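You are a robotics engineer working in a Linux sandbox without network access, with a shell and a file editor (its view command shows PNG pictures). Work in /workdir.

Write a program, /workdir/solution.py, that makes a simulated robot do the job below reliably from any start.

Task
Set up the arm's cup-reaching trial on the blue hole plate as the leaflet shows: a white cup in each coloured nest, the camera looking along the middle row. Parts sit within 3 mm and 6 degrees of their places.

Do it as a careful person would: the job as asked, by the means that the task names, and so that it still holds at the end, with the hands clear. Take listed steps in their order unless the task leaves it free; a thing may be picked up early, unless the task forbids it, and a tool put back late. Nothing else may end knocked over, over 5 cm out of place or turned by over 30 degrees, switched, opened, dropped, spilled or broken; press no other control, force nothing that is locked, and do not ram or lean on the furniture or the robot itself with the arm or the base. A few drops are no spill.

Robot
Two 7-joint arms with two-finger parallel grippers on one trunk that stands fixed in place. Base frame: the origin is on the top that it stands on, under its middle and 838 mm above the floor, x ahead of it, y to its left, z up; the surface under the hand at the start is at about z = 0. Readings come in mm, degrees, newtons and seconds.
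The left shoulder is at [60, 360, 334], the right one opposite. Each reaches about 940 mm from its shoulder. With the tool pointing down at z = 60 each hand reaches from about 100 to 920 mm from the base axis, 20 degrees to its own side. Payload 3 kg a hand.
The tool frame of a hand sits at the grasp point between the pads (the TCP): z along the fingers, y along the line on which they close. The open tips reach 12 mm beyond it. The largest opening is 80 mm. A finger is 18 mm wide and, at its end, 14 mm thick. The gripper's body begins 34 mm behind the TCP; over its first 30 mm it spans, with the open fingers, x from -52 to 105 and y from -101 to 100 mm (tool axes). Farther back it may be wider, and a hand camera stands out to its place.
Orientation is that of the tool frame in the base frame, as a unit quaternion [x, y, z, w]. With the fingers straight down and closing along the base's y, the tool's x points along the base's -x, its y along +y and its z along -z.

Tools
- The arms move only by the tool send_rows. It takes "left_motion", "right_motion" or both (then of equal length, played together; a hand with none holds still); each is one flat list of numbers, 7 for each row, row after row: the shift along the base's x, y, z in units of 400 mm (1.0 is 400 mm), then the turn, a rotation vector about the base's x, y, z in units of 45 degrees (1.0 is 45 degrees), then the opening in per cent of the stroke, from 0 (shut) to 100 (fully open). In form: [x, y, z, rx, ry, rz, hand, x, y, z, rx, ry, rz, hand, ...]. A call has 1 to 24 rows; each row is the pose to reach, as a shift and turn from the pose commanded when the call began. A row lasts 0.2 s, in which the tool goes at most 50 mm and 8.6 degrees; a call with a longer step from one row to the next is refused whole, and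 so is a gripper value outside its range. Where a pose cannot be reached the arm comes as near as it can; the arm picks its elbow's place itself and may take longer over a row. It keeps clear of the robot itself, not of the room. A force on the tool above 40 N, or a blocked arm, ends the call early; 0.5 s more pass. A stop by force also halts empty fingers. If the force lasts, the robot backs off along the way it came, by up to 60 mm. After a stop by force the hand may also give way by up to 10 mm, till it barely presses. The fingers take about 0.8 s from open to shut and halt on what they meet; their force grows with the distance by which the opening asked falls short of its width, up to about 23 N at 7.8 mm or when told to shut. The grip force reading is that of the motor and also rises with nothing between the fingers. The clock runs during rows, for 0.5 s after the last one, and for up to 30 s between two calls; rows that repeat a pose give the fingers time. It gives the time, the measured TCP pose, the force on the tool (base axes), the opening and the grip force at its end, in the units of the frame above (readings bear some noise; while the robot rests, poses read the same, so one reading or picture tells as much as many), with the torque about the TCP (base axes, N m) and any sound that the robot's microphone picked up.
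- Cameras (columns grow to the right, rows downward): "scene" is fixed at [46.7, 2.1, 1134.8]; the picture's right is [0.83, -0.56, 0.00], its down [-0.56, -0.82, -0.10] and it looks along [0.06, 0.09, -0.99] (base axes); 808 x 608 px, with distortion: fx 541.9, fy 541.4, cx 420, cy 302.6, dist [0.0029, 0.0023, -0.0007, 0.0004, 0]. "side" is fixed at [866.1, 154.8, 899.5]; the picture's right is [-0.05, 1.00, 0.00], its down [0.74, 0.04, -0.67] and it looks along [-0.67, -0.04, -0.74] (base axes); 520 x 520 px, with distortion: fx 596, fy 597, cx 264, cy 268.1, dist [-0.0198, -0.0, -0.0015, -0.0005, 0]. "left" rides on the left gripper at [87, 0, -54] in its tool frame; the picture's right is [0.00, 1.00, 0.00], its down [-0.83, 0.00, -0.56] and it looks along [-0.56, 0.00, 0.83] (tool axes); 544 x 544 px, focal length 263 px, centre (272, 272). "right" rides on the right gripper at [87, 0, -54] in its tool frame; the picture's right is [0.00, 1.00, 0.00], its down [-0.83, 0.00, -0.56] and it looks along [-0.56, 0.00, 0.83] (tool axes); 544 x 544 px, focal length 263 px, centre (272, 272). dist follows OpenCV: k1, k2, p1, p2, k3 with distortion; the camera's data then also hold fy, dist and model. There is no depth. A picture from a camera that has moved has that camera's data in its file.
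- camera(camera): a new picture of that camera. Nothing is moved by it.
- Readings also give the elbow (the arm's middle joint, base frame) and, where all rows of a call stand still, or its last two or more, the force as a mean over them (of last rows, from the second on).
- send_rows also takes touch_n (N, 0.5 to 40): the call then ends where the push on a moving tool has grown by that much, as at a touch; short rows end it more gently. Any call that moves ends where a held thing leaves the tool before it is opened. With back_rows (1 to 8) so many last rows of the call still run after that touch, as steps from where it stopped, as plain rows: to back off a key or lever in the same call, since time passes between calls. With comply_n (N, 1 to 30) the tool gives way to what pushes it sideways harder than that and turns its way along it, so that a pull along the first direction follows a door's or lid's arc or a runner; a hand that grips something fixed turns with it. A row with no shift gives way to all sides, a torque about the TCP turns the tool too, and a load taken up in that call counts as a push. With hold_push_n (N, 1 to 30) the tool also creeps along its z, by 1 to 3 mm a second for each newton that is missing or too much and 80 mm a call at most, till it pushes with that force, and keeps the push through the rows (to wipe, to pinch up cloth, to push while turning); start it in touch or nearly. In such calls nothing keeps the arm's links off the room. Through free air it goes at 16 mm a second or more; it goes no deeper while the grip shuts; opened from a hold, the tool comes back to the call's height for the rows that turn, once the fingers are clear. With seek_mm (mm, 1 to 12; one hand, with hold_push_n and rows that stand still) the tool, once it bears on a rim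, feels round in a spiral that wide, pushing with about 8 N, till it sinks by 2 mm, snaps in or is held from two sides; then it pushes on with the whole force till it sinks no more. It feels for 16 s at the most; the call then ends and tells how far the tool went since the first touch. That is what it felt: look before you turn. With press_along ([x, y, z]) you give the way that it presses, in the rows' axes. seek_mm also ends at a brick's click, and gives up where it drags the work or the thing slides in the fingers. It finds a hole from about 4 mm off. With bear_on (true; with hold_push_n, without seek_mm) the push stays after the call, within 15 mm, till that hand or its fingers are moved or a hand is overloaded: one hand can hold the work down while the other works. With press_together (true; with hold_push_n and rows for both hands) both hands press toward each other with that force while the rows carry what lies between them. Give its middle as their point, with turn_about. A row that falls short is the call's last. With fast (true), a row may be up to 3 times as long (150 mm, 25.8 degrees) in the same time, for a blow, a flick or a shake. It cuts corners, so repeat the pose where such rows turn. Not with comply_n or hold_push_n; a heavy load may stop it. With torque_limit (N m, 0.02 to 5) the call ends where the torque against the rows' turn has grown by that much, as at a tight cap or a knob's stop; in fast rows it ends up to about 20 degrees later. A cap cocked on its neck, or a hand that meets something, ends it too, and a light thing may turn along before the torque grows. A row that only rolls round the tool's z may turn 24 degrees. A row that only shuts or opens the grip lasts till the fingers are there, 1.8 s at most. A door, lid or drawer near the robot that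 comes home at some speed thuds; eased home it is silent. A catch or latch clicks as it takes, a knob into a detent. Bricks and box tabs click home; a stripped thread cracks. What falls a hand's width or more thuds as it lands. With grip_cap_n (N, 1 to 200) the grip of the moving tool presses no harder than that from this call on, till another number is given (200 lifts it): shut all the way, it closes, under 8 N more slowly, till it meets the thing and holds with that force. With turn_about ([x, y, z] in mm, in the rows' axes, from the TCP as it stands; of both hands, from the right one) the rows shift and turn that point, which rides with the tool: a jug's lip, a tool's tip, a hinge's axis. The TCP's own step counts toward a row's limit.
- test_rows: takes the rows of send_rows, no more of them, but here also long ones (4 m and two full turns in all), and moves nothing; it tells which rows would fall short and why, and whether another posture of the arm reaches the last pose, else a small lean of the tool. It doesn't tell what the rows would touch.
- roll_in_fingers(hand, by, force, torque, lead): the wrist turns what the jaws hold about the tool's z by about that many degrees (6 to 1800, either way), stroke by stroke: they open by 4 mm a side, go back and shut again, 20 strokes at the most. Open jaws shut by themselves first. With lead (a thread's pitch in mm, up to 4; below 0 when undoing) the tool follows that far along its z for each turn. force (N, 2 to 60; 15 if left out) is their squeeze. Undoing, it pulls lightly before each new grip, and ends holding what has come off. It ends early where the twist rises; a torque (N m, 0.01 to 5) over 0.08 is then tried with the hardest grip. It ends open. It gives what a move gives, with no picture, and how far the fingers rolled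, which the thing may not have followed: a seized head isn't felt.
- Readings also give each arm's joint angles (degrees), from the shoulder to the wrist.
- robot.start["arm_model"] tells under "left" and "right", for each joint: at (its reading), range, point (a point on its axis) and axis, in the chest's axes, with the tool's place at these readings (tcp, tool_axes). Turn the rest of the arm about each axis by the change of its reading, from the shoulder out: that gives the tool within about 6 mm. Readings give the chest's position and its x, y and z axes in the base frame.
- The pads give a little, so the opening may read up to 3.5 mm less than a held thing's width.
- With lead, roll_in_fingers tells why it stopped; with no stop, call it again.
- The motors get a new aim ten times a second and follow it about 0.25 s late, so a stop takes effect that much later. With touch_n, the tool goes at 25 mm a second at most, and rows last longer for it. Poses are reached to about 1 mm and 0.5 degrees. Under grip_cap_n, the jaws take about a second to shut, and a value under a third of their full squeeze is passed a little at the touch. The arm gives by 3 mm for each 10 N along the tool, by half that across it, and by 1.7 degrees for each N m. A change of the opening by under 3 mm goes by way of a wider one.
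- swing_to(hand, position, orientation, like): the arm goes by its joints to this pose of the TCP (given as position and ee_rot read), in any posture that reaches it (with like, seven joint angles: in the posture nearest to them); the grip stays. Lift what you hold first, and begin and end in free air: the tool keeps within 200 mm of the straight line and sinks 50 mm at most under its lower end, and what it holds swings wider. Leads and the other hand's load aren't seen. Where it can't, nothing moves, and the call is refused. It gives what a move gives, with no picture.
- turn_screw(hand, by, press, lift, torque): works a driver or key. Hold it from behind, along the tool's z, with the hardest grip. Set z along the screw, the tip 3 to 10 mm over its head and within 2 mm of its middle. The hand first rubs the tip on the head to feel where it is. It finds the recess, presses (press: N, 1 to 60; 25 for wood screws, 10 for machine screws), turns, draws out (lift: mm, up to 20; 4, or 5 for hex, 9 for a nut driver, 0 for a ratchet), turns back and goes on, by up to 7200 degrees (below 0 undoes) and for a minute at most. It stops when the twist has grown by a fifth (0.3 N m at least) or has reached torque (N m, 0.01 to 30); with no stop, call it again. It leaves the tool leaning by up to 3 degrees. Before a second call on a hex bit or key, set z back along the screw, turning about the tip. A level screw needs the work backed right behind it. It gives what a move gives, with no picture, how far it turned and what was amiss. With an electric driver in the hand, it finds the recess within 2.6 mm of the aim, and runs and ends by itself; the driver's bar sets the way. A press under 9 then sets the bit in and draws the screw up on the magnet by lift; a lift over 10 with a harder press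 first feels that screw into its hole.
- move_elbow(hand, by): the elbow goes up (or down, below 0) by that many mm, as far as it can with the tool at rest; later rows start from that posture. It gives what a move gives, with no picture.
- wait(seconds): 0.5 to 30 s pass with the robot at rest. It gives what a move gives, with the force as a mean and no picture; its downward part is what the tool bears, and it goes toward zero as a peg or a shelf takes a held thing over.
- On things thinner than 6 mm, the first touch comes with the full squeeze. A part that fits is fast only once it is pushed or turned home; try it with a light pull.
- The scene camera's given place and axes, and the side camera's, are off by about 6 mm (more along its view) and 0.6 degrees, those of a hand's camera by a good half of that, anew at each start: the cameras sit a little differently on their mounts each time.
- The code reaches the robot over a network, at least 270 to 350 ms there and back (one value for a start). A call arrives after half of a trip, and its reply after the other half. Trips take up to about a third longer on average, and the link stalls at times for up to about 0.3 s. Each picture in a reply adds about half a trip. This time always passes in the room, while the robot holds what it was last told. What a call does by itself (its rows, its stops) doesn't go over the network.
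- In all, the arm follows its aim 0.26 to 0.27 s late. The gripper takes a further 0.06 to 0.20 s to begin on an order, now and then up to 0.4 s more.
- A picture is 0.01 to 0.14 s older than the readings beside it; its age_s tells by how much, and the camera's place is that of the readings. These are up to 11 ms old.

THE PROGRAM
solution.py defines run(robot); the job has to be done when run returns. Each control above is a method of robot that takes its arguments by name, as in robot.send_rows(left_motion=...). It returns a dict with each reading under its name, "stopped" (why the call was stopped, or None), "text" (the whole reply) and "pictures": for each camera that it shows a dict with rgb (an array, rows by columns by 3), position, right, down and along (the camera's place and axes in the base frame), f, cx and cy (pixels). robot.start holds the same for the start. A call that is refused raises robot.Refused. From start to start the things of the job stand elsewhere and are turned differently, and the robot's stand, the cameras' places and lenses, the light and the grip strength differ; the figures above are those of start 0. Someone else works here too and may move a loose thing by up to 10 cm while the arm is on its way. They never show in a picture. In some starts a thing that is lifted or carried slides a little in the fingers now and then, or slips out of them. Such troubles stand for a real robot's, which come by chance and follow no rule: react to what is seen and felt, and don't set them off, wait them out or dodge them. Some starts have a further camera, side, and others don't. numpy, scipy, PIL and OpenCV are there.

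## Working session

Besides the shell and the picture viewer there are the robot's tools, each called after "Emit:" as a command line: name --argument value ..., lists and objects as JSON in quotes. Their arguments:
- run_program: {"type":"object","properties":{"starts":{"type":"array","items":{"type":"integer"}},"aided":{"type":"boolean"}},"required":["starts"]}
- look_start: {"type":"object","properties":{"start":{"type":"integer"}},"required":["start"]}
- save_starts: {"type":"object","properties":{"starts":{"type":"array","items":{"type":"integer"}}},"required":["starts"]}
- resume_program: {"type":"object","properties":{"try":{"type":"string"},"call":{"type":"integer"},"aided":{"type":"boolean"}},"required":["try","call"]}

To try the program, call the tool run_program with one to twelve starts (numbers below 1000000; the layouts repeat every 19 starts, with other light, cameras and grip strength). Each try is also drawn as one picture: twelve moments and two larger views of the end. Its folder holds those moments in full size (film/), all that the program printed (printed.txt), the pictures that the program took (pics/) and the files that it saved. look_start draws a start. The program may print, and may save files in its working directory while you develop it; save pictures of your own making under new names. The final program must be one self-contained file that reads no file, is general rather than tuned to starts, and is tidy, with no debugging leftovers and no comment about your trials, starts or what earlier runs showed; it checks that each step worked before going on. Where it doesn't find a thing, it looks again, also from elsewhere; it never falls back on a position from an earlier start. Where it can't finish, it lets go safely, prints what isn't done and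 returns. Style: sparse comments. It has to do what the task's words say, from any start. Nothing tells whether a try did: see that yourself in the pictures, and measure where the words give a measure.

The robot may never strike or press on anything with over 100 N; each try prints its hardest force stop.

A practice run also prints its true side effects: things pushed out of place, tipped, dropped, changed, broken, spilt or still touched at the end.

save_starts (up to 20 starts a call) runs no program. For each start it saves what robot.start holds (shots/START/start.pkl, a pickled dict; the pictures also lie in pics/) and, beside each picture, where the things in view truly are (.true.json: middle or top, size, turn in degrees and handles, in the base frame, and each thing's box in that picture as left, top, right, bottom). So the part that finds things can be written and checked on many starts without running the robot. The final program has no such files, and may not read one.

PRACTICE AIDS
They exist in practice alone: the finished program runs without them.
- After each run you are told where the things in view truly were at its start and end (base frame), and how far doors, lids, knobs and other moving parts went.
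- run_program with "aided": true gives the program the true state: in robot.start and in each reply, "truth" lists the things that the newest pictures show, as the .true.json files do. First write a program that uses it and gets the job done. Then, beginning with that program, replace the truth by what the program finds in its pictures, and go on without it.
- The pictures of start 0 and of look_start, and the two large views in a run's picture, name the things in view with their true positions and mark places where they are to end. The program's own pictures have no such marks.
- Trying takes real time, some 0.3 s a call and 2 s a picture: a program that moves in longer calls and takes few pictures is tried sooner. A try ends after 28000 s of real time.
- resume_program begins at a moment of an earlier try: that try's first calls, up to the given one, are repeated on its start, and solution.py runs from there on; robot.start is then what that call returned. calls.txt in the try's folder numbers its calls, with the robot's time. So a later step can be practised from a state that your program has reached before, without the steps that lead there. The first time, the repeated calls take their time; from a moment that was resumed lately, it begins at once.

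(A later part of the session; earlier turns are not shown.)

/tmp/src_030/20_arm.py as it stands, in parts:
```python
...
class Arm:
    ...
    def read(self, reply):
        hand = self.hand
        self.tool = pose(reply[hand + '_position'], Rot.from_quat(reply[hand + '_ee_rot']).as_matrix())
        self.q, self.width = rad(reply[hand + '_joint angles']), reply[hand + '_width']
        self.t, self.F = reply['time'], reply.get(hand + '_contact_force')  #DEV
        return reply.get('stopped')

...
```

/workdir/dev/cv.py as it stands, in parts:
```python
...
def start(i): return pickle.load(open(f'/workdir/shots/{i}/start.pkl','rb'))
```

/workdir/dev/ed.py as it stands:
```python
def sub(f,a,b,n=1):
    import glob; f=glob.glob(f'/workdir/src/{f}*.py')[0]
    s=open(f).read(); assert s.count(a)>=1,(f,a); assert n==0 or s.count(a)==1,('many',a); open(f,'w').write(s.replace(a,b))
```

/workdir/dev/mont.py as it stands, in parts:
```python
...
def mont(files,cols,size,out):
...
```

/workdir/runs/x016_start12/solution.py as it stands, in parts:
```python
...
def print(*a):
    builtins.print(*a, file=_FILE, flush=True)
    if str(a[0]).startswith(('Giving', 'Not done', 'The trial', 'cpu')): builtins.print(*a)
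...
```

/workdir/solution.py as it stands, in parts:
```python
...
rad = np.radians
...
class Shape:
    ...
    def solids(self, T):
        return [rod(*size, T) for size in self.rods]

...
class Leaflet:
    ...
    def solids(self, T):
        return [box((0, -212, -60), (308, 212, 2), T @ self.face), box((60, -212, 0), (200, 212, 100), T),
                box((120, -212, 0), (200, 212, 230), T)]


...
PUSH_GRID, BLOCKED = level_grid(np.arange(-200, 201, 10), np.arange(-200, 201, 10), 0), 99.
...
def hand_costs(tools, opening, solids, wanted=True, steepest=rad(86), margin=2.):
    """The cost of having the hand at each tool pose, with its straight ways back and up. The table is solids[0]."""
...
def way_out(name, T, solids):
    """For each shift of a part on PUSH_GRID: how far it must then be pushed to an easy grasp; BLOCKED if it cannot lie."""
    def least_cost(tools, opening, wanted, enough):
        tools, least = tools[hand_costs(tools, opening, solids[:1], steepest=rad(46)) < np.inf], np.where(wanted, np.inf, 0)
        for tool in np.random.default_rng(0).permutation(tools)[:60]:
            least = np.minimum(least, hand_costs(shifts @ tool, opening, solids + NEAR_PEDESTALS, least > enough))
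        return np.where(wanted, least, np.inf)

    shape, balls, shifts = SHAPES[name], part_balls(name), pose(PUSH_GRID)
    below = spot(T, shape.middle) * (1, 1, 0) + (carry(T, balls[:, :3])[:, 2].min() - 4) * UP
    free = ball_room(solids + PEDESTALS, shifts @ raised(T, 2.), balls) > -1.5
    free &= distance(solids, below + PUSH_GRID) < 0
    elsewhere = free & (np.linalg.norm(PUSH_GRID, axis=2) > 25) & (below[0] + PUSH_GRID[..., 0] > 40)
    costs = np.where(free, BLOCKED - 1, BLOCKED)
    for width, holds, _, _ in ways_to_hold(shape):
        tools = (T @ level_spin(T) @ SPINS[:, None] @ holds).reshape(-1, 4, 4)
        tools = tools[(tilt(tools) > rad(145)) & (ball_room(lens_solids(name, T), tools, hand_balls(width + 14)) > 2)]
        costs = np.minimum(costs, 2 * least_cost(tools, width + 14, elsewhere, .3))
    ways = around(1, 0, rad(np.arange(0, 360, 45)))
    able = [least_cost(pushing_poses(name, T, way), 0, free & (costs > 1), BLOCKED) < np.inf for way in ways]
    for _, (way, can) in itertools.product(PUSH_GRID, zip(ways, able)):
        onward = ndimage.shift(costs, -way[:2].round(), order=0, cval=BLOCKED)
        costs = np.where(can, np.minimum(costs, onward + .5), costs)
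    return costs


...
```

```bash
cd /workdir/dev; python3 - <<'E'
from ed import sub
sub('60','''    """For each shift of a part on PUSH_GRID: how far it must then be pushed to an easy grasp; BLOCKED if it cannot lie."""
''','''    """For each shift of a part on PUSH_GRID: the push still needed for an easy grasp, or BLOCKED."""
''')
sub('60','''        tools, least = tools[hand_costs(tools, opening, solids[:1], steepest=rad(46)) < np.inf], np.where(wanted, np.inf, 0)
''','''        tools = tools[hand_costs(tools, opening, solids[:1], steepest=rad(46)) < np.inf]
        least = np.where(wanted, np.inf, 0)
''')
s=open('/workdir/src/20_arm.py').read()
open('/workdir/src/20_arm.py','w').write(s.lstrip('\n'))
E
cd ..; dev/build.sh final; awk 'length>120 {print FILENAME": "FNR": "length}' solution.py; python3 - <<'E'
import re
s=open('/workdir/solution.py').read()
print([s[:m.start()].count('\n')+1 for m in re.finditer(r'\n{4,}',s)])
L=s.split('\n')
for i,l in enumerate(L):
    if (l.startswith(('def ','class ','@','# ---')) and not L[i-1].startswith(('@','#')) and not (L[i-1]=='' and (L[i-2]=='' or L[i-2].startswith('# ---')))): print(i+1,l)
    if l!=l.rstrip(): print('trail',i+1)
E
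md5sum solution.py
```

```text
1856 solution.py
[]
9291f3e66af0505b7587324572a66a6d  solution.py
```

Emit:
run_program --starts '[1000,1001,1002,1003,1004,1005]'

```text
start 1000: the program ran to its end; ended at 525 s after 246 calls; force stops 0; side effects: none; picture: runs/031_start1000/film.png
truly, at the start (base frame, mm): short post middle [223.0, -250.0, 22.0], turned -136.0 degrees; red cup nest middle [199.0, -17.0, 15.0], turned -158.0 degrees; white trial cup middle [383.0, 347.0, 25.0], turned 108.0 degrees; medium post middle [70.0, 48.0, 35.0], turned 31.0 degrees; yellow cup nest middle [95.0, 196.0, 15.0], turned -68.0 degrees; white trial cup middle [152.0, 78.0, 25.0], turned 133.0 degrees; tall post middle [439.0, -123.0, 47.0], turned -87.0 degrees; green cup nest middle [266.0, 167.0, 14.0], turned 26.0 degrees; white trial cup middle [504.0, 272.0, 25.0], turned 139.0 degrees; camera mast middle [415.0, -215.0, 69.0], turned -90.0 degrees; white trial camera middle [277.0, 314.0, 39.0], turned -5.0 degrees; leaflet middle [597.0, -30.0, 133.0], turned -85.0 degrees
truly, at the end (base frame, mm): short post middle [255.0, -45.0, 26.0], turned -91.0 degrees; red cup nest middle [255.0, -45.0, 49.0], turned -158.0 degrees; white trial cup middle [365.0, -100.0, 129.0], turned 48.0 degrees; medium post middle [365.0, 10.0, 39.0], turned -29.0 degrees; yellow cup nest middle [366.0, 10.0, 74.0], turned -113.0 degrees; white trial cup middle [254.0, -45.0, 79.0], turned 88.0 degrees; tall post middle [365.0, -100.0, 51.0], turned -27.0 degrees; green cup nest middle [365.0, -100.0, 99.0], turned 138.0 degrees; white trial cup middle [365.0, 9.0, 104.0], turned 80.0 degrees; camera mast middle [310.0, 120.0, 69.0], turned -30.0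 degrees; white trial camera middle [310.0, 117.0, 158.0], turned -1.0 degrees
truly, parts that move: tester lid clamp turns from 0 (shut) to 90 (open) degrees: 90 at the start, 90 to 90 on the way, 90 at the end; tester lid turns from 0 (shut) to 100 (open) degrees: -0 at the start, -0 to -0 on the way, -0 at the end; sprung pin bed slides from 0 (shut) to 1 (open) mm: -0 at the start, -0 to -0 on the way, -0 at the end; cell camera head turns from -90 (shut) to 90 (open) degrees: 0 at the start, 0 to 0 on the way, 0 at the end; cell camera lens turns from -15 (shut) to 60 (open) degrees: -0.1 at the start, -0.1 to -0.1 on the way, -0.1 at the end
not where expected: cup 1
The trial is set up.

start 1001: the program ran to its end; ended at 594 s after 260 calls; force stops 0; side effects: none; picture: runs/031_start1001/film.png
truly, at the start (base frame, mm): short post middle [164.0, -265.0, 22.0], turned 15.0 degrees; red cup nest middle [311.0, 199.0, 14.0], turned 104.0 degrees; white trial cup middle [229.0, 347.0, 25.0], turned 69.0 degrees; medium post middle [445.0, 75.0, 35.0], turned 21.0 degrees; yellow cup nest middle [161.0, 52.0, 15.0], turned -52.0 degrees; white trial cup middle [110.0, 229.0, 25.0], turned 169.0 degrees; tall post middle [177.0, -19.0, 13.0], turned -97.0 degrees; green cup nest middle [155.0, -124.0, 15.0], turned 27.0 degrees; white trial cup middle [470.0, 329.0, 25.0], turned 165.0 degrees; camera mast middle [415.0, -215.0, 69.0], turned -90.0 degrees; white trial camera middle [421.0, 139.0, 39.0], turned 164.0 degrees; leaflet middle [585.0, -42.0, 133.0], turned -89.0 degrees; cell camera head middle [877.0, 431.0, 123.0], turned to 0.0 degrees (shut -90.0, open 90.0); cell camera lens middle [898.0, 405.0, 132.0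], turned to -0.1 degrees (shut -15.0, open 60.0); camera lead middle [802.0, 521.0, 19.0]; cell camera middle [876.0, 451.0, 87.0], turned -90.0 degrees
truly, at the end (base frame, mm): short post middle [255.0, -45.0, 26.0], turned -105.0 degrees; red cup nest middle [256.0, -45.0, 49.0], turned 102.0 degrees; white trial cup middle [365.0, -101.0, 129.0], turned 129.0 degrees; medium post middle [365.0, 10.0, 39.0], turned 5.0 degrees; yellow cup nest middle [365.0, 10.0, 74.0], turned -67.0 degrees; white trial cup middle [256.0, -44.0, 79.0], turned -57.0 degrees; tall post middle [365.0, -100.0, 51.0], turned 105.0 degrees; green cup nest middle [366.0, -100.0, 99.0], turned -3.0 degrees; white trial cup middle [366.0, 10.0, 104.0], turned 30.0 degrees; camera mast middle [310.0, 120.0, 69.0], turned 29.0 degrees; white trial camera middle [311.0, 117.0, 158.0], turned 0.0 degrees
truly, parts that move: cell camera head turns from -90 (shut) to 90 (open) degrees: 0 at the start, 0 to 0 on the way, 0 at the end; cell camera lens turns from -15 (shut) to 60 (open) degrees: -0.1 at the start, -0.1 to -0.1 on the way, -0.1 at the end; tester lid clamp turns from 0 (shut) to 90 (open) degrees: 90 at the start, 90 to 90 on the way, 90 at the end; tester lid turns from 0 (shut) to 100 (open) degrees: -0 at the start, -0 to -0 on the way, -0 at the end
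the tall post did not come up
The trial is set up.

start 1002: the program ran to its end; ended at 550 s after 252 calls; force stops 0; side effects: none; picture: runs/031_start1002/film.png
truly, at the start (base frame, mm): short post middle [441.0, 61.0, 22.0], turned 174.0 degrees; red cup nest middle [425.0, -62.0, 15.0], turned 34.0 degrees; white trial cup middle [418.0, 356.0, 25.0], turned 95.0 degrees; medium post middle [187.0, -33.0, 35.0], turned -177.0 degrees; yellow cup nest middle [263.0, 305.0, 15.0], turned -112.0 degrees; white trial cup middle [332.0, 388.0, 25.0], turned -179.0 degrees; tall post middle [449.0, -327.0, 47.0], turned -143.0 degrees; green cup nest middle [132.0, -131.0, 15.0], turned -156.0 degrees; white trial cup middle [48.0, 205.0, 25.0], turned -9.0 degrees; camera mast middle [415.0, -215.0, 69.0], turned -90.0 degrees; white trial camera middle [263.0, 168.0, 39.0], turned -58.0 degrees; leaflet middle [579.0, 10.0, 133.0], turned -90.0 degrees
truly, at the end (base frame, mm): short post middle [255.0, -45.0, 26.0], turned 159.0 degrees; red cup nest middle [255.0, -45.0, 49.0], turned 114.0 degrees; white trial cup middle [365.0, 10.0, 104.0], turned 20.0 degrees; medium post middle [365.0, 10.0, 39.0], turned -87.0 degrees; yellow cup nest middle [365.0, 10.0, 74.0], turned -53.0 degrees; white trial cup middle [365.0, -100.0, 129.0], turned -150.0 degrees; tall post middle [365.0, -100.0, 51.0], turned -128.0 degrees; green cup nest middle [365.0, -100.0, 99.0], turned 171.0 degrees; white trial cup middle [256.0, -45.0, 79.0], turned 66.0 degrees; camera mast middle [310.0, 120.0, 69.0], turned -75.0 degrees; white trial camera middle [310.0, 117.0, 158.0], turned -1.0 degrees
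truly, parts that move: tester lid clamp turns from 0 (shut) to 90 (open) degrees: 90 at the start, 90 to 90 on the way, 90 at the end; tester lid turns from 0 (shut) to 100 (open) degrees: -0 at the start, -0 to -0 on the way, -0 at the end; sprung pin bed slides from 0 (shut) to 1 (open) mm: -0 at the start, -0 to -0 on the way, -0 at the end
the fingers did not close on the red nest as they should
The trial is set up.

start 1003: the program ran to its end; ended at 591 s after 266 calls; force stops 0; side effects: none; picture: runs/031_start1003/film.png
truly, at the start (base frame, mm): short post middle [236.0, -269.0, 22.0], turned 74.0 degrees; red cup nest middle [160.0, -21.0, 15.0], turned 171.0 degrees; white trial cup middle [254.0, 321.0, 25.0], turned -80.0 degrees; medium post middle [75.0, -41.0, 35.0], turned -62.0 degrees; yellow cup nest middle [419.0, 279.0, 14.0], turned -168.0 degrees; white trial cup middle [425.0, 72.0, 25.0], turned 94.0 degrees; tall post middle [448.0, -106.0, 47.0], turned 81.0 degrees; green cup nest middle [254.0, 189.0, 15.0], turned -7.0 degrees; white trial cup middle [103.0, 95.0, 25.0], turned 118.0 degrees; camera mast middle [415.0, -215.0, 69.0], turned -90.0 degrees; white trial camera middle [171.0, 78.0, 24.0], turned 90.0 degrees; leaflet middle [606.0, -25.0, 133.0], turned -85.0 degrees; cell camera head middle [877.0, 431.0, 123.0], turned to 0.0 degrees (shut -90.0, open 90.0); cell camera lens middle [898.0, 406.0, 132.0], turned to -0.1 degrees (shut -15.0, open 60.0); camera lead middle [802.0, 521.0, 19.0]; cell camera middle [876.0, 452.0, 87.0], turned -90.0 degrees
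truly, at the end (base frame, mm): short post middle [255.0, -45.0, 26.0], turned 75.0 degrees; red cup nest middle [254.0, -45.0, 49.0], turned 141.0 degrees; white trial cup middle [365.0, -100.0, 129.0], turned -170.0 degrees; medium post middle [365.0, 10.0, 39.0], turned -31.0 degrees; yellow cup nest middle [365.0, 10.0, 74.0], turned -78.0 degrees; white trial cup middle [255.0, -44.0, 79.0], turned 49.0 degrees; tall post middle [365.0, -100.0, 51.0], turned 126.0 degrees; green cup nest middle [365.0, -100.0, 99.0], turned 8.0 degrees; white trial cup middle [365.0, 10.0, 104.0], turned 29.0 degrees; camera mast middle [310.0, 120.0, 69.0], turned -90.0 degrees; white trial camera middle [310.0, 118.0, 158.0], turned 0.0 degrees
truly, parts that move: cell camera head turns from -90 (shut) to 90 (open) degrees: 0 at the start, 0 to 0 on the way, 0 at the end; cell camera lens turns from -15 (shut) to 60 (open) degrees: -0.1 at the start, -0.1 to -0.1 on the way, -0.1 at the end; tester lid clamp turns from 0 (shut) to 90 (open) degrees: 90 at the start, 90 to 90 on the way, 90 at the end; tester lid turns from 0 (shut) to 100 (open) degrees: -0 at the start, -0 to -0 on the way, -0 at the end; sprung pin bed slides from 0 (shut) to 1 (open) mm: -0 at the start, -0 to -0 on the way, -0 at the end
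not where expected: medium post
The trial is set up.

start 1004: the program ran to its end; ended at 840 s after 361 calls; force stops 0; side effects: none; picture: runs/031_start1004/film.png
truly, at the start (base frame, mm): short post middle [263.0, -139.0, 22.0], turned 125.0 degrees; red cup nest middle [175.0, -117.0, 15.0], turned -129.0 degrees; white trial cup middle [104.0, 83.0, 25.0], turned -151.0 degrees; medium post middle [448.0, -277.0, 35.0], turned -162.0 degrees; yellow cup nest middle [409.0, 174.0, 14.0], turned 92.0 degrees; white trial cup middle [84.0, 209.0, 25.0], turned -65.0 degrees; tall post middle [450.0, -66.0, 13.0], turned 87.0 degrees; green cup nest middle [500.0, 305.0, 15.0], turned -116.0 degrees; white trial cup middle [382.0, 334.0, 25.0], turned -97.0 degrees; camera mast middle [415.0, -215.0, 69.0], turned -90.0 degrees; white trial camera middle [233.0, 311.0, 23.0], turned -8.0 degrees; leaflet middle [621.0, -49.0, 133.0], turned -98.0 degrees; camera lead middle [802.0, 521.0, 19.0]; cell camera head middle [877.0, 431.0, 123.0], turned to 0.0 degrees (shut -90.0, open 90.0)
truly, at the end (base frame, mm): short post middle [255.0, -45.0, 26.0], turned 79.0 degrees; red cup nest middle [255.0, -45.0, 49.0], turned -40.0 degrees; white trial cup middle [255.0, -45.0, 79.0], turned -135.0 degrees; medium post middle [365.0, 10.0, 39.0], turned -128.0 degrees; yellow cup nest middle [365.0, 10.0, 74.0], turned 125.0 degrees; white trial cup middle [366.0, -100.0, 129.0], turned 40.0 degrees; tall post middle [365.0, -100.0, 51.0], turned 4.0 degrees; green cup nest middle [365.0, -100.0, 99.0], turned -116.0 degrees; white trial cup middle [365.0, 10.0, 104.0], turned -98.0 degrees; camera mast middle [310.0, 120.0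, 69.0], turned -102.0 degrees; white trial camera middle [310.0, 117.0, 158.0], turned -1.0 degrees
truly, parts that move: cell camera head turns from -90 (shut) to 90 (open) degrees: 0 at the start, 0 to 0 on the way, 0 at the end; tester lid clamp turns from 0 (shut) to 90 (open) degrees: 90 at the start, 90 to 90 on the way, 90 at the end; tester lid turns from 0 (shut) to 100 (open) degrees: -0 at the start, -0 to -0 on the way, -0 at the end; sprung pin bed slides from 0 (shut) to 1 (open) mm: -0 at the start, -0 to -0 on the way, -0 at the end
the medium post did not come up
the hand met something on its way to the camera
The trial is set up.

start 1005: the program ran to its end; ended at 481 s after 222 calls; force stops 0; side effects: none; picture: runs/031_start1005/film.png
truly, at the start (base frame, mm): short post middle [116.0, -60.0, 22.0], turned 61.0 degrees; red cup nest middle [413.0, 312.0, 15.0], turned -129.0 degrees; white trial cup middle [272.0, 317.0, 25.0], turned -38.0 degrees; medium post middle [443.0, -155.0, 35.0], turned -67.0 degrees; yellow cup nest middle [387.0, 399.0, 15.0], turned 156.0 degrees; white trial cup middle [117.0, 43.0, 25.0], turned 178.0 degrees; tall post middle [356.0, -159.0, 47.0], turned -15.0 degrees; green cup nest middle [418.0, 35.0, 14.0], turned 164.0 degrees; white trial cup middle [503.0, 314.0, 25.0], turned 150.0 degrees; camera mast middle [415.0, -215.0, 69.0], turned -90.0 degrees; white trial camera middle [418.0, 159.0, 24.0], turned 175.0 degrees; leaflet middle [618.0, -44.0, 133.0], turned -98.0 degrees; camera lead middle [802.0, 521.0, 19.0]; cell camera head middle [877.0, 431.0, 123.0], turned to 0.0 degrees (shut -90.0, open 90.0)
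truly, at the end (base frame, mm): short post middle [255.0, -45.0, 26.0], turned 61.0 degrees; red cup nest middle [255.0, -45.0, 49.0], turned -145.0 degrees; white trial cup middle [365.0, 10.0, 104.0], turned -23.0 degrees; medium post middle [365.0, 10.0, 39.0], turned -37.0 degrees; yellow cup nest middle [366.0, 10.0, 74.0], turned 81.0 degrees; white trial cup middle [256.0, -45.0, 79.0], turned 118.0 degrees; tall post middle [365.0, -100.0, 51.0], turned 30.0 degrees; green cup nest middle [365.0, -100.0, 99.0], turned 169.0 degrees; white trial cup middle [365.0, -100.0, 129.0], turned 135.0 degrees; camera mast middle [310.0, 120.0, 69.0], turned -75.0 degrees; white trial camera middle [310.0, 117.0, 158.0], turned 1.0 degrees
truly, parts that move: cell camera head turns from -90 (shut) to 90 (open) degrees: 0 at the start, 0 to 0 on the way, 0 at the end; tester lid clamp turns from 0 (shut) to 90 (open) degrees: 90 at the start, 90 to 90 on the way, 90 at the end; tester lid turns from 0 (shut) to 100 (open) degrees: -0 at the start, -0 to -0 on the way, -0 at the end; sprung pin bed slides from 0 (shut) to 1 (open) mm: -0 at the start, -0 to -0 on the way, -0 at the end
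The trial is set up.
```

View /workdir/runs/031_start1004/film.png

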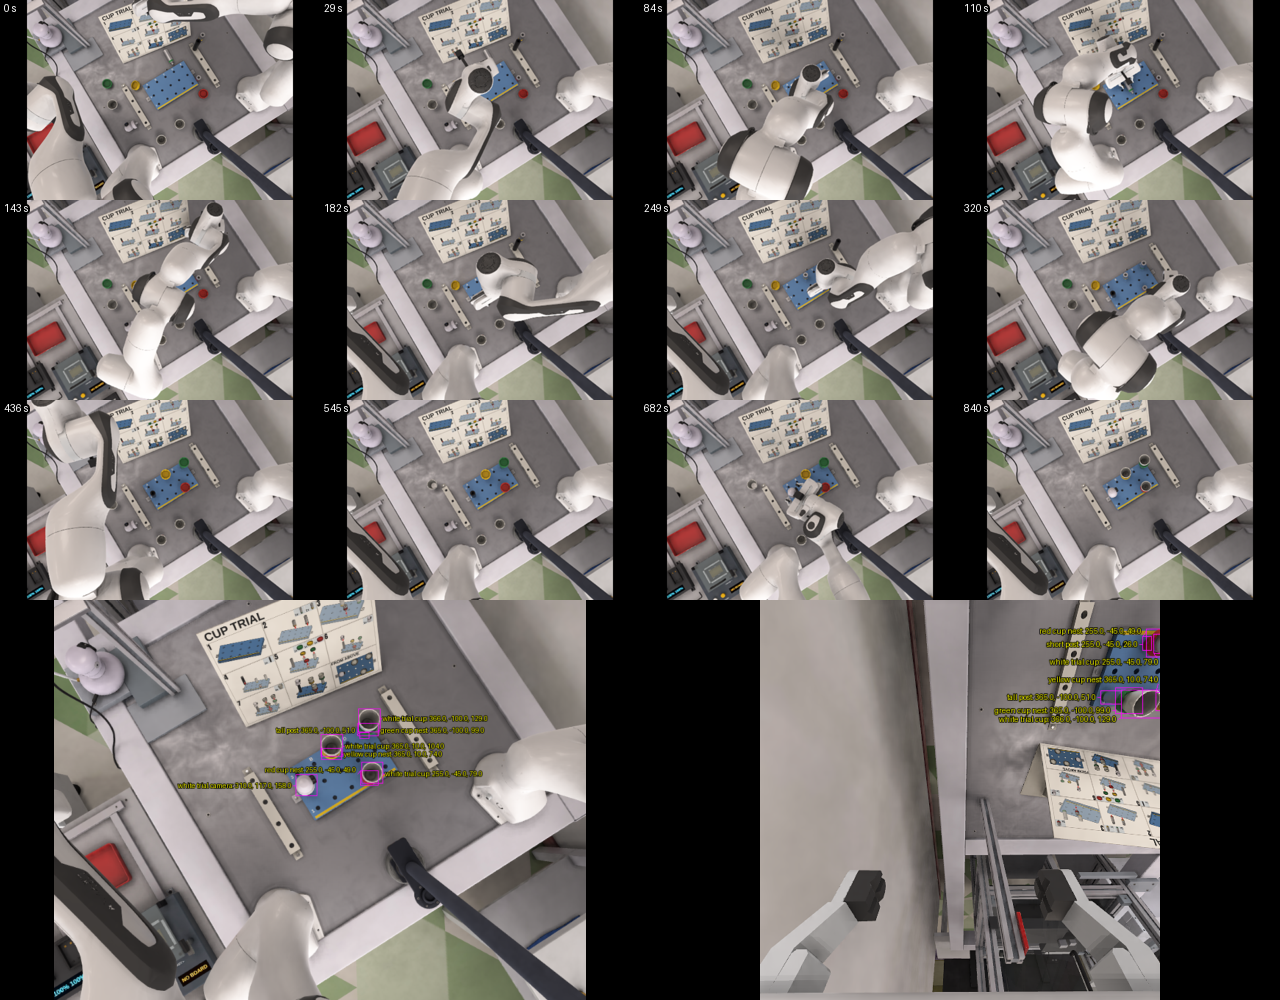

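```bash
cd /workdir; ls runs/031_start1004 runs/031_start1004/film; head -c 1500 runs/031_start1004/calls.txt
```

```text
runs/031_start1004:
calls.txt
film
film.png
pics
printed.txt
solution.py

runs/031_start1004/film:
00_0s.png
01_29s.png
02_84s.png
03_110s.png
04_143s.png
05_182s.png
06_249s.png
07_320s.png
08_436s.png
09_545s.png
10_682s.png
11_840s.png
1 1.1 s send_rows
2 2.6 s send_rows
3 4.6 s send_rows
4 6.4 s swing_to
5 11.1 s swing_to
6 11.5 s camera
7 14.2 s swing_to
8 14.5 s camera
9 17.1 s swing_to
10 17.4 s camera
11 20.9 s swing_to
12 21.2 s camera
13 25.2 s swing_to
14 28.6 s swing_to
15 28.9 s camera
16 30.9 s swing_to
17 31.2 s camera
18 33.0 s swing_to
19 33.3 s camera
20 35.8 s swing_to
21 36.0 s camera
22 39.2 s swing_to
23 39.5 s camera
24 72.5 s swing_to
25 73.9 s send_rows
26 74.2 s camera
27 78.2 s send_rows
28 79.7 s send_rows
29 81.7 s send_rows
30 83.7 s swing_to
31 84.0 s camera
32 87.3 s send_rows
33 88.3 s send_rows
34 89.4 s send_rows
35 90.4 s send_rows
36 93.4 s send_rows
37 95.3 s send_rows
38 97.1 s send_rows
39 97.4 s camera
40 104.4 s swing_to
41 105.8 s send_rows
42 106.1 s camera
43 110.3 s send_rows
44 111.7 s send_rows
45 113.7 s send_rows
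46 119.1 s swing_to
47 119.4 s camera
48 122.5 s send_rows
49 123.5 s send_rows
50 126.5 s send_rows
51 128.3 s send_rows
52 130.2 s send_rows
53 130.5 s camera
54 134.4 s swing_to
55 136.6 s swing_to
56 138.6 s send_rows
57 138.9 s camera
58 143.1 s send_rows
59 144.3 s send_rows
60 146.3 s send_rows
61 147.7 s send_rows
62 149.6 s send_rows
63 153.1 s swing_to
64 154.5 s send_rows
65 154.8 s camera
66 156.6 s swing_to
67 156.9 s camera
68 158.8 s swing_to
69 159.1 s camera
70 161.7 s swing_to
71 161.9 s camera
72 165.3 s swing_to
73 165.6 s camera
74 168.2 s swing_to
75 172.5 s swing_to
76 172.8 s camera
77 175.6 s swing_to
78 175.8 s camera
79 178.5
```

```bash
cd /workdir; cat runs/031_start1004/printed.txt; awk '{printf "%s:%s:%s ", $1,$2,substr($4,1,4)}' runs/031_start1004/calls.txt | fold -w 200 | sed -n 14,30p; ls runs/031_start1004/pics | head -200 | tr '\n' ' ' | cut -c1-2500; cat dev/mont.py
```

```text
the medium post did not come up
the hand met something on its way to the camera
The trial is set up.
6.1:send 185:446.4:came 186:450.4:send 187:451.8:send 188:453.6:send 189:455.8:swin 190:457.9:swin 191:459.1:send 192:459.4:came 193:462.2:swin 194:462.5:came 195:465.1:swin 196:465.4:came 197:469.0:s
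win 198:469.3:came 199:472.6:swin 200:476.1:swin 201:476.3:came 202:479.1:swin 203:479.4:came 204:481.7:swin 205:482.0:came 206:485.4:swin 207:485.6:came 208:489.0:swin 209:489.3:came 210:504.2:swin 2
11:505.6:send 212:505.9:came 213:510.1:send 214:512.1:send 215:514.1:send 216:516.0:swin 217:516.3:came 218:520.1:send 219:521.1:send 220:524.1:send 221:525.5:send 222:527.3:send 223:527.6:came 224:54
5.0:swin 225:547.1:send 226:549.5:swin 227:551.8:swin 228:552.8:swin 229:553.2:came 230:557.3:send 231:559.6:send 232:561.6:send 233:565.1:swin 234:566.9:send 235:567.3:came 236:570.0:swin 237:570.3:c
ame 238:573.0:swin 239:573.2:came 240:576.6:swin 241:577.1:came 242:580.6:swin 243:584.0:swin 244:584.3:came 245:586.5:swin 246:586.8:came 247:589.0:swin 248:589.2:came 249:591.9:swin 250:592.2:came 2
51:595.5:swin 252:595.8:came 253:613.2:swin 254:616.6:swin 255:619.7:swin 256:620.8:swin 257:623.0:send 258:623.3:came 259:627.7:send 260:629.4:send 261:631.4:send 262:634.3:swin 263:634.6:came 264:63
8.6:send 265:639.6:send 266:640.6:send 267:643.6:send 268:645.3:send 269:647.1:send 270:647.4:came 271:653.0:swin 272:655.2:swin 273:657.6:swin 274:659.9:swin 275:661.1:send 276:661.5:came 277:665.8:s
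end 278:667.7:send 279:669.7:send 280:673.6:swin 281:673.9:came 282:677.1:send 283:680.1:send 284:681.5:send 285:683.4:send 286:683.6:came 287:686.9:swin 288:687.2:came 289:694.3:swin 290:697.5:swin 2
91:700.3:swin 292:701.5:swin 293:702.7:send 294:703.0:came 295:707.2:send 296:708.2:send 297:710.0:send 298:712.6:send 299:714.7:swin 300:715.0:came 301:718.3:send 302:719.5:send 303:720.5:send 304:72
3.5:send 305:724.9:send 306:726.8:send 307:727.0:came 308:732.1:swin 309:735.4:swin 310:736.6:send 311:736.9:came 312:741.1:send 313:743.0:send 314:745.1:send 315:747.4:swin 316:749.5:swin 317:749.8:c
ame 318:753.1:send 319:754.2:send 320:755.2:send 321:756.2:send 322:759.2:send 323:761.0:send 324:763.1:send 325:763.4:came 326:768.5:swin 327:771.0:swin 328:772.3:send 329:772.5:came 330:776.9:send 3
31:778.9:send 332:781.0:send 333:786.4:swin 334:789.2:swin 335:789.5:came 336:792.9:send 337:793.9:send 338:796.9:send 339:798.3:send 340:800.1:send 341:800.4:came 342:803.2:swin 343:803.5:came 344:80
6.4:swin 345:806.8:came 346:809.6:swin 347:809.9:came 348:813.5:swin 349:813.8:came 350:817.1:swin 351:820.5:swin 352:820.9:came 353:823.9:swin 354:824.1:came 355:826.4:swin 356:826.7:came 357:830.1:s
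win 358:830.4:came 359:833.9:swin 360:834.1:came 361:839.7:swin 000_left.json 000_left.png 000_right.json 000_right.png 000_scene.json 000_scene.png 000_side.json 000_side.png 007_right.json 007_right.png 010_right.json 010_right.png 012_right.json 012_right.png 015_right.json 015_right.png 019_left.json 019_left.png 021_left.json 021_left.png 023_left.json 023_left.png 026_left.json 026_left.png 028_left.json 028_left.png 032_left.json 032_left.png 039_left.json 039_left.png 049_left.json 049_left.png 053_left.json 053_left.png 060_left.json 060_left.png 067_left.json 067_left.png 072_left.json 072_left.png 082_left.json 082_left.png 084_left.json 084_left.png 086_left.json 086_left.png 089_left.json 089_left.png 091_left.json 091_left.png 095_right.json 095_right.png 097_right.json 097_right.png 099_right.json 099_right.png 102_right.json 102_right.png 107_right.json 107_right.png 114_right.json 114_right.png 123_right.json 123_right.png 128_right.json 128_right.png 133_right.json 133_right.png 139_right.json 139_right.png 144_right.json 144_right.png 151_right.json 151_right.png 157_right.json 157_right.png 164_left.json 164_left.png 170_left.json 170_left.png 177_left.json 177_left.png 182_left.json 182_left.png 188_left.json 188_left.png 196_left.json 196_left.png 199_left.json 199_left.png 205_left.json 205_left.png 210_left.json 210_left.png 218_right.json 218_right.png 226_right.json 226_right.png 228_right.json 228_right.png 230_right.json 230_right.png 232_right.json 232_right.png 235_left.json 235_left.png 237_left.json 237_left.png 239_left.json 239_left.png 242_left.json 242_left.png 244_left.json 244_left.png 247_left.json 247_left.png 253_left.json 253_left.png 259_left.json 259_left.png 266_right.json 266_right.png 272_right.json 272_right.png 274_right.json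 274_right.png 276_right.json 276_right.png 279_right.json 279_right.png 282_left.json 282_left.png 284_left.json 284_left.png 286_left.json 286_left.png 288_left.json 288_left.png 290_left.json 290_left.png 297_right.json 297_right.png 302_right.json 302_right.png 310_right.json 310_right.png 316_left.json 316_left.png 321_left.json 321_left.png 327_left.json 327_left.png 329_left.json 329_left.png 335_right.json 335_right.png 341_right.json 341_right.png 349_right.json 349_right.png 353_right.json 353_right.png 359_right.json 359_right.png 368_right.json 368_right.png 372_right.json 372_right.png 378_right.json 378_right.png 385_right.json 385_right.png 387_right.json 387_right.png 389_right.json 389_right.png 391_right.json 391_right.png 393_right
import cv2,numpy as np,sys
def mont(files,cols,size,out):
    ims=[]
    for f in files:
        im=cv2.imread(f) if isinstance(f,str) else f
        s=min(size[0]/im.shape[1],size[1]/im.shape[0])
        im=cv2.resize(im,None,fx=s,fy=s,interpolation=cv2.INTER_AREA if s<1 else cv2.INTER_CUBIC)
        c=np.zeros((size[1],size[0],3),np.uint8); c[:im.shape[0],:im.shape[1]]=im[:size[1],:size[0]]
        if isinstance(f,str): cv2.putText(c,f[-32:],(3,14),0,.5,(0,255,255),1)
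        ims.append(c)
    while len(ims)%cols: ims.append(np.zeros_like(ims[0]))
    cv2.imwrite(out,np.vstack([np.hstack(ims[i:i+cols]) for i in range(0,len(ims),cols)]))
if __name__=='__main__':
    mont(sys.argv[5:],int(sys.argv[2]),(int(sys.argv[3]),int(sys.argv[4])),sys.argv[1])
```

```bash
cd /workdir/runs/031_start1004; python3 - <<'E'
import glob,sys
sys.path.insert(0,'/workdir/dev')
from mont import mont
calls=[l.split() for l in open('calls.txt')]
cam=[int(c[0]) for c in calls if c[3]=='camera']
pics=sorted(f for f in glob.glob('pics/*.png') if not f.startswith('pics/000'))
print(len(cam),len(pics))
m=dict(zip(cam,pics))
mont([m[k] for k in (212,217,223,229,235,258,263,270,276)],3,(420,420),'/tmp/m.png')
E
```

```text
91 91
```

View /tmp/m.png

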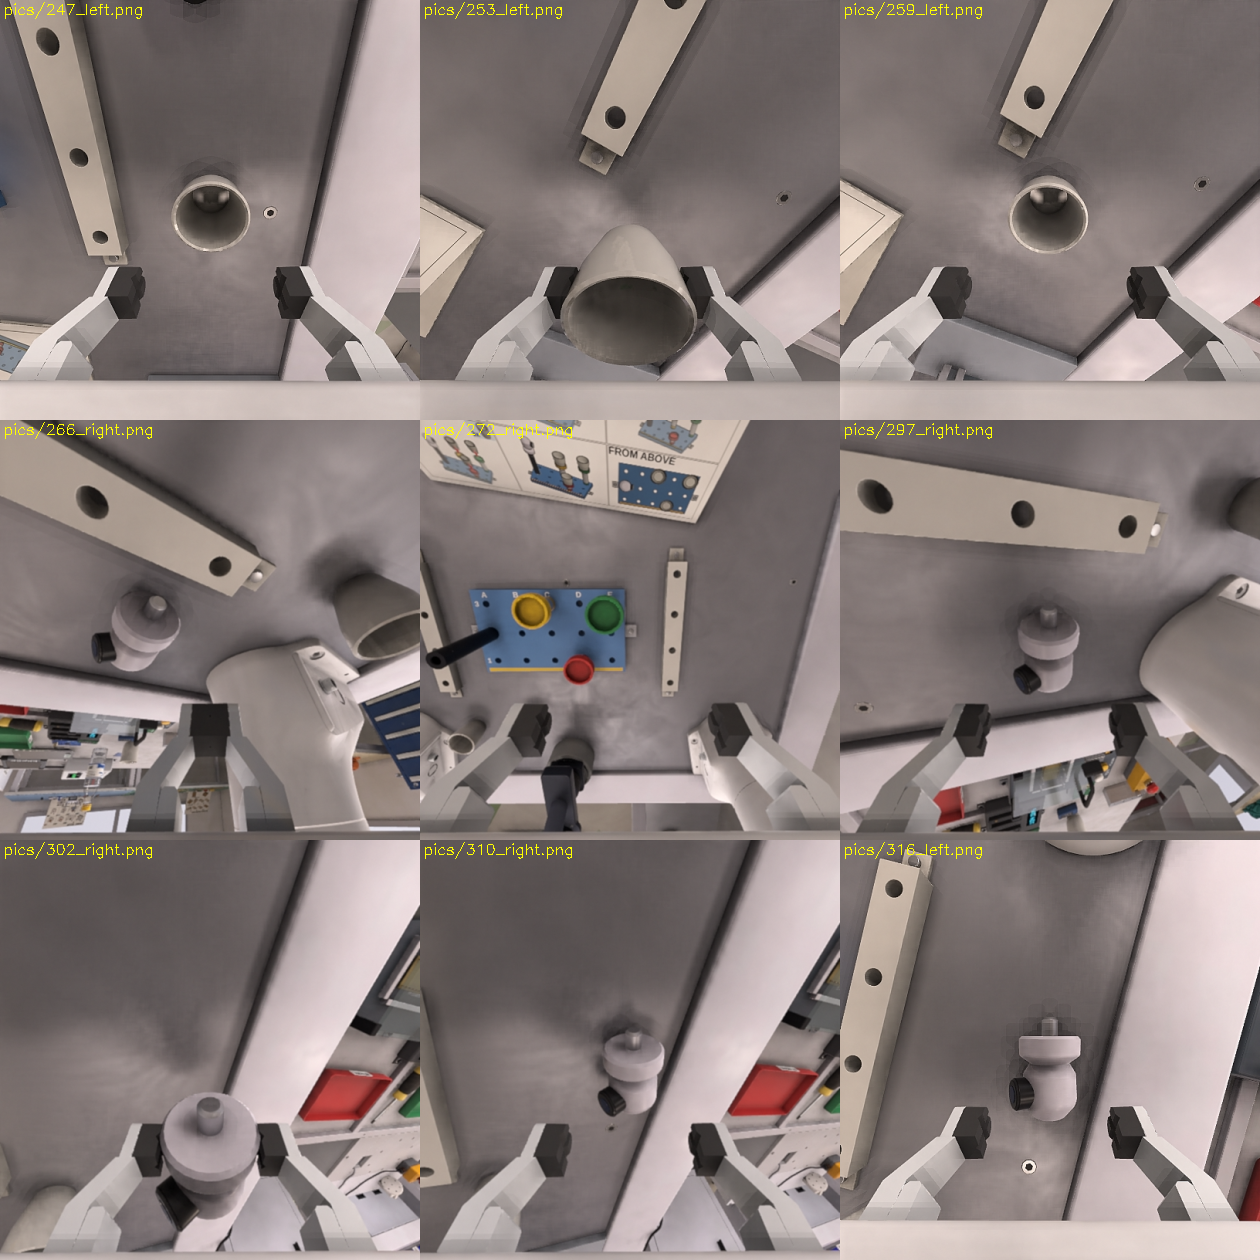

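```bash
cd /workdir/runs/031_start1004; python3 - <<'E'
import glob,sys
sys.path.insert(0,'/workdir/dev')
from mont import mont
calls=[l.split() for l in open('calls.txt')]
cam=[int(c[0]) for c in calls if c[3]=='camera']
pics=sorted(f for f in glob.glob('pics/*.png') if not f.startswith('pics/000'))
m=dict(zip(cam,pics))
print([c for c in calls if 170<int(c[0])<190])
ks=[k for k in cam if 175<k<210]
print(ks)
mont([m[k] for k in ks[:3]+ks[-3:]],3,(420,420),'/tmp/m.png')
E
```

```text
[['171', '388.8', 's', 'send_rows'], ['172', '391.8', 's', 'swing_to'], ['173', '392.1', 's', 'camera'], ['174', '396.2', 's', 'send_rows'], ['175', '399.2', 's', 'send_rows'], ['176', '401.1', 's', 'send_rows'], ['177', '403.1', 's', 'send_rows'], ['178', '403.4', 's', 'camera'], ['179', '435.7', 's', 'swing_to'], ['180', '437.9', 's', 'swing_to'], ['181', '440.6', 's', 'swing_to'], ['182', '442.9', 's', 'swing_to'], ['183', '445.1', 's', 'swing_to'], ['184', '446.1', 's', 'send_rows'], ['185', '446.4', 's', 'camera'], ['186', '450.4', 's', 'send_rows'], ['187', '451.8', 's', 'send_rows'], ['188', '453.6', 's', 'send_rows'], ['189', '455.8', 's', 'swing_to']]
[178, 185, 192, 194, 196, 198, 201, 203, 205, 207, 209]
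```

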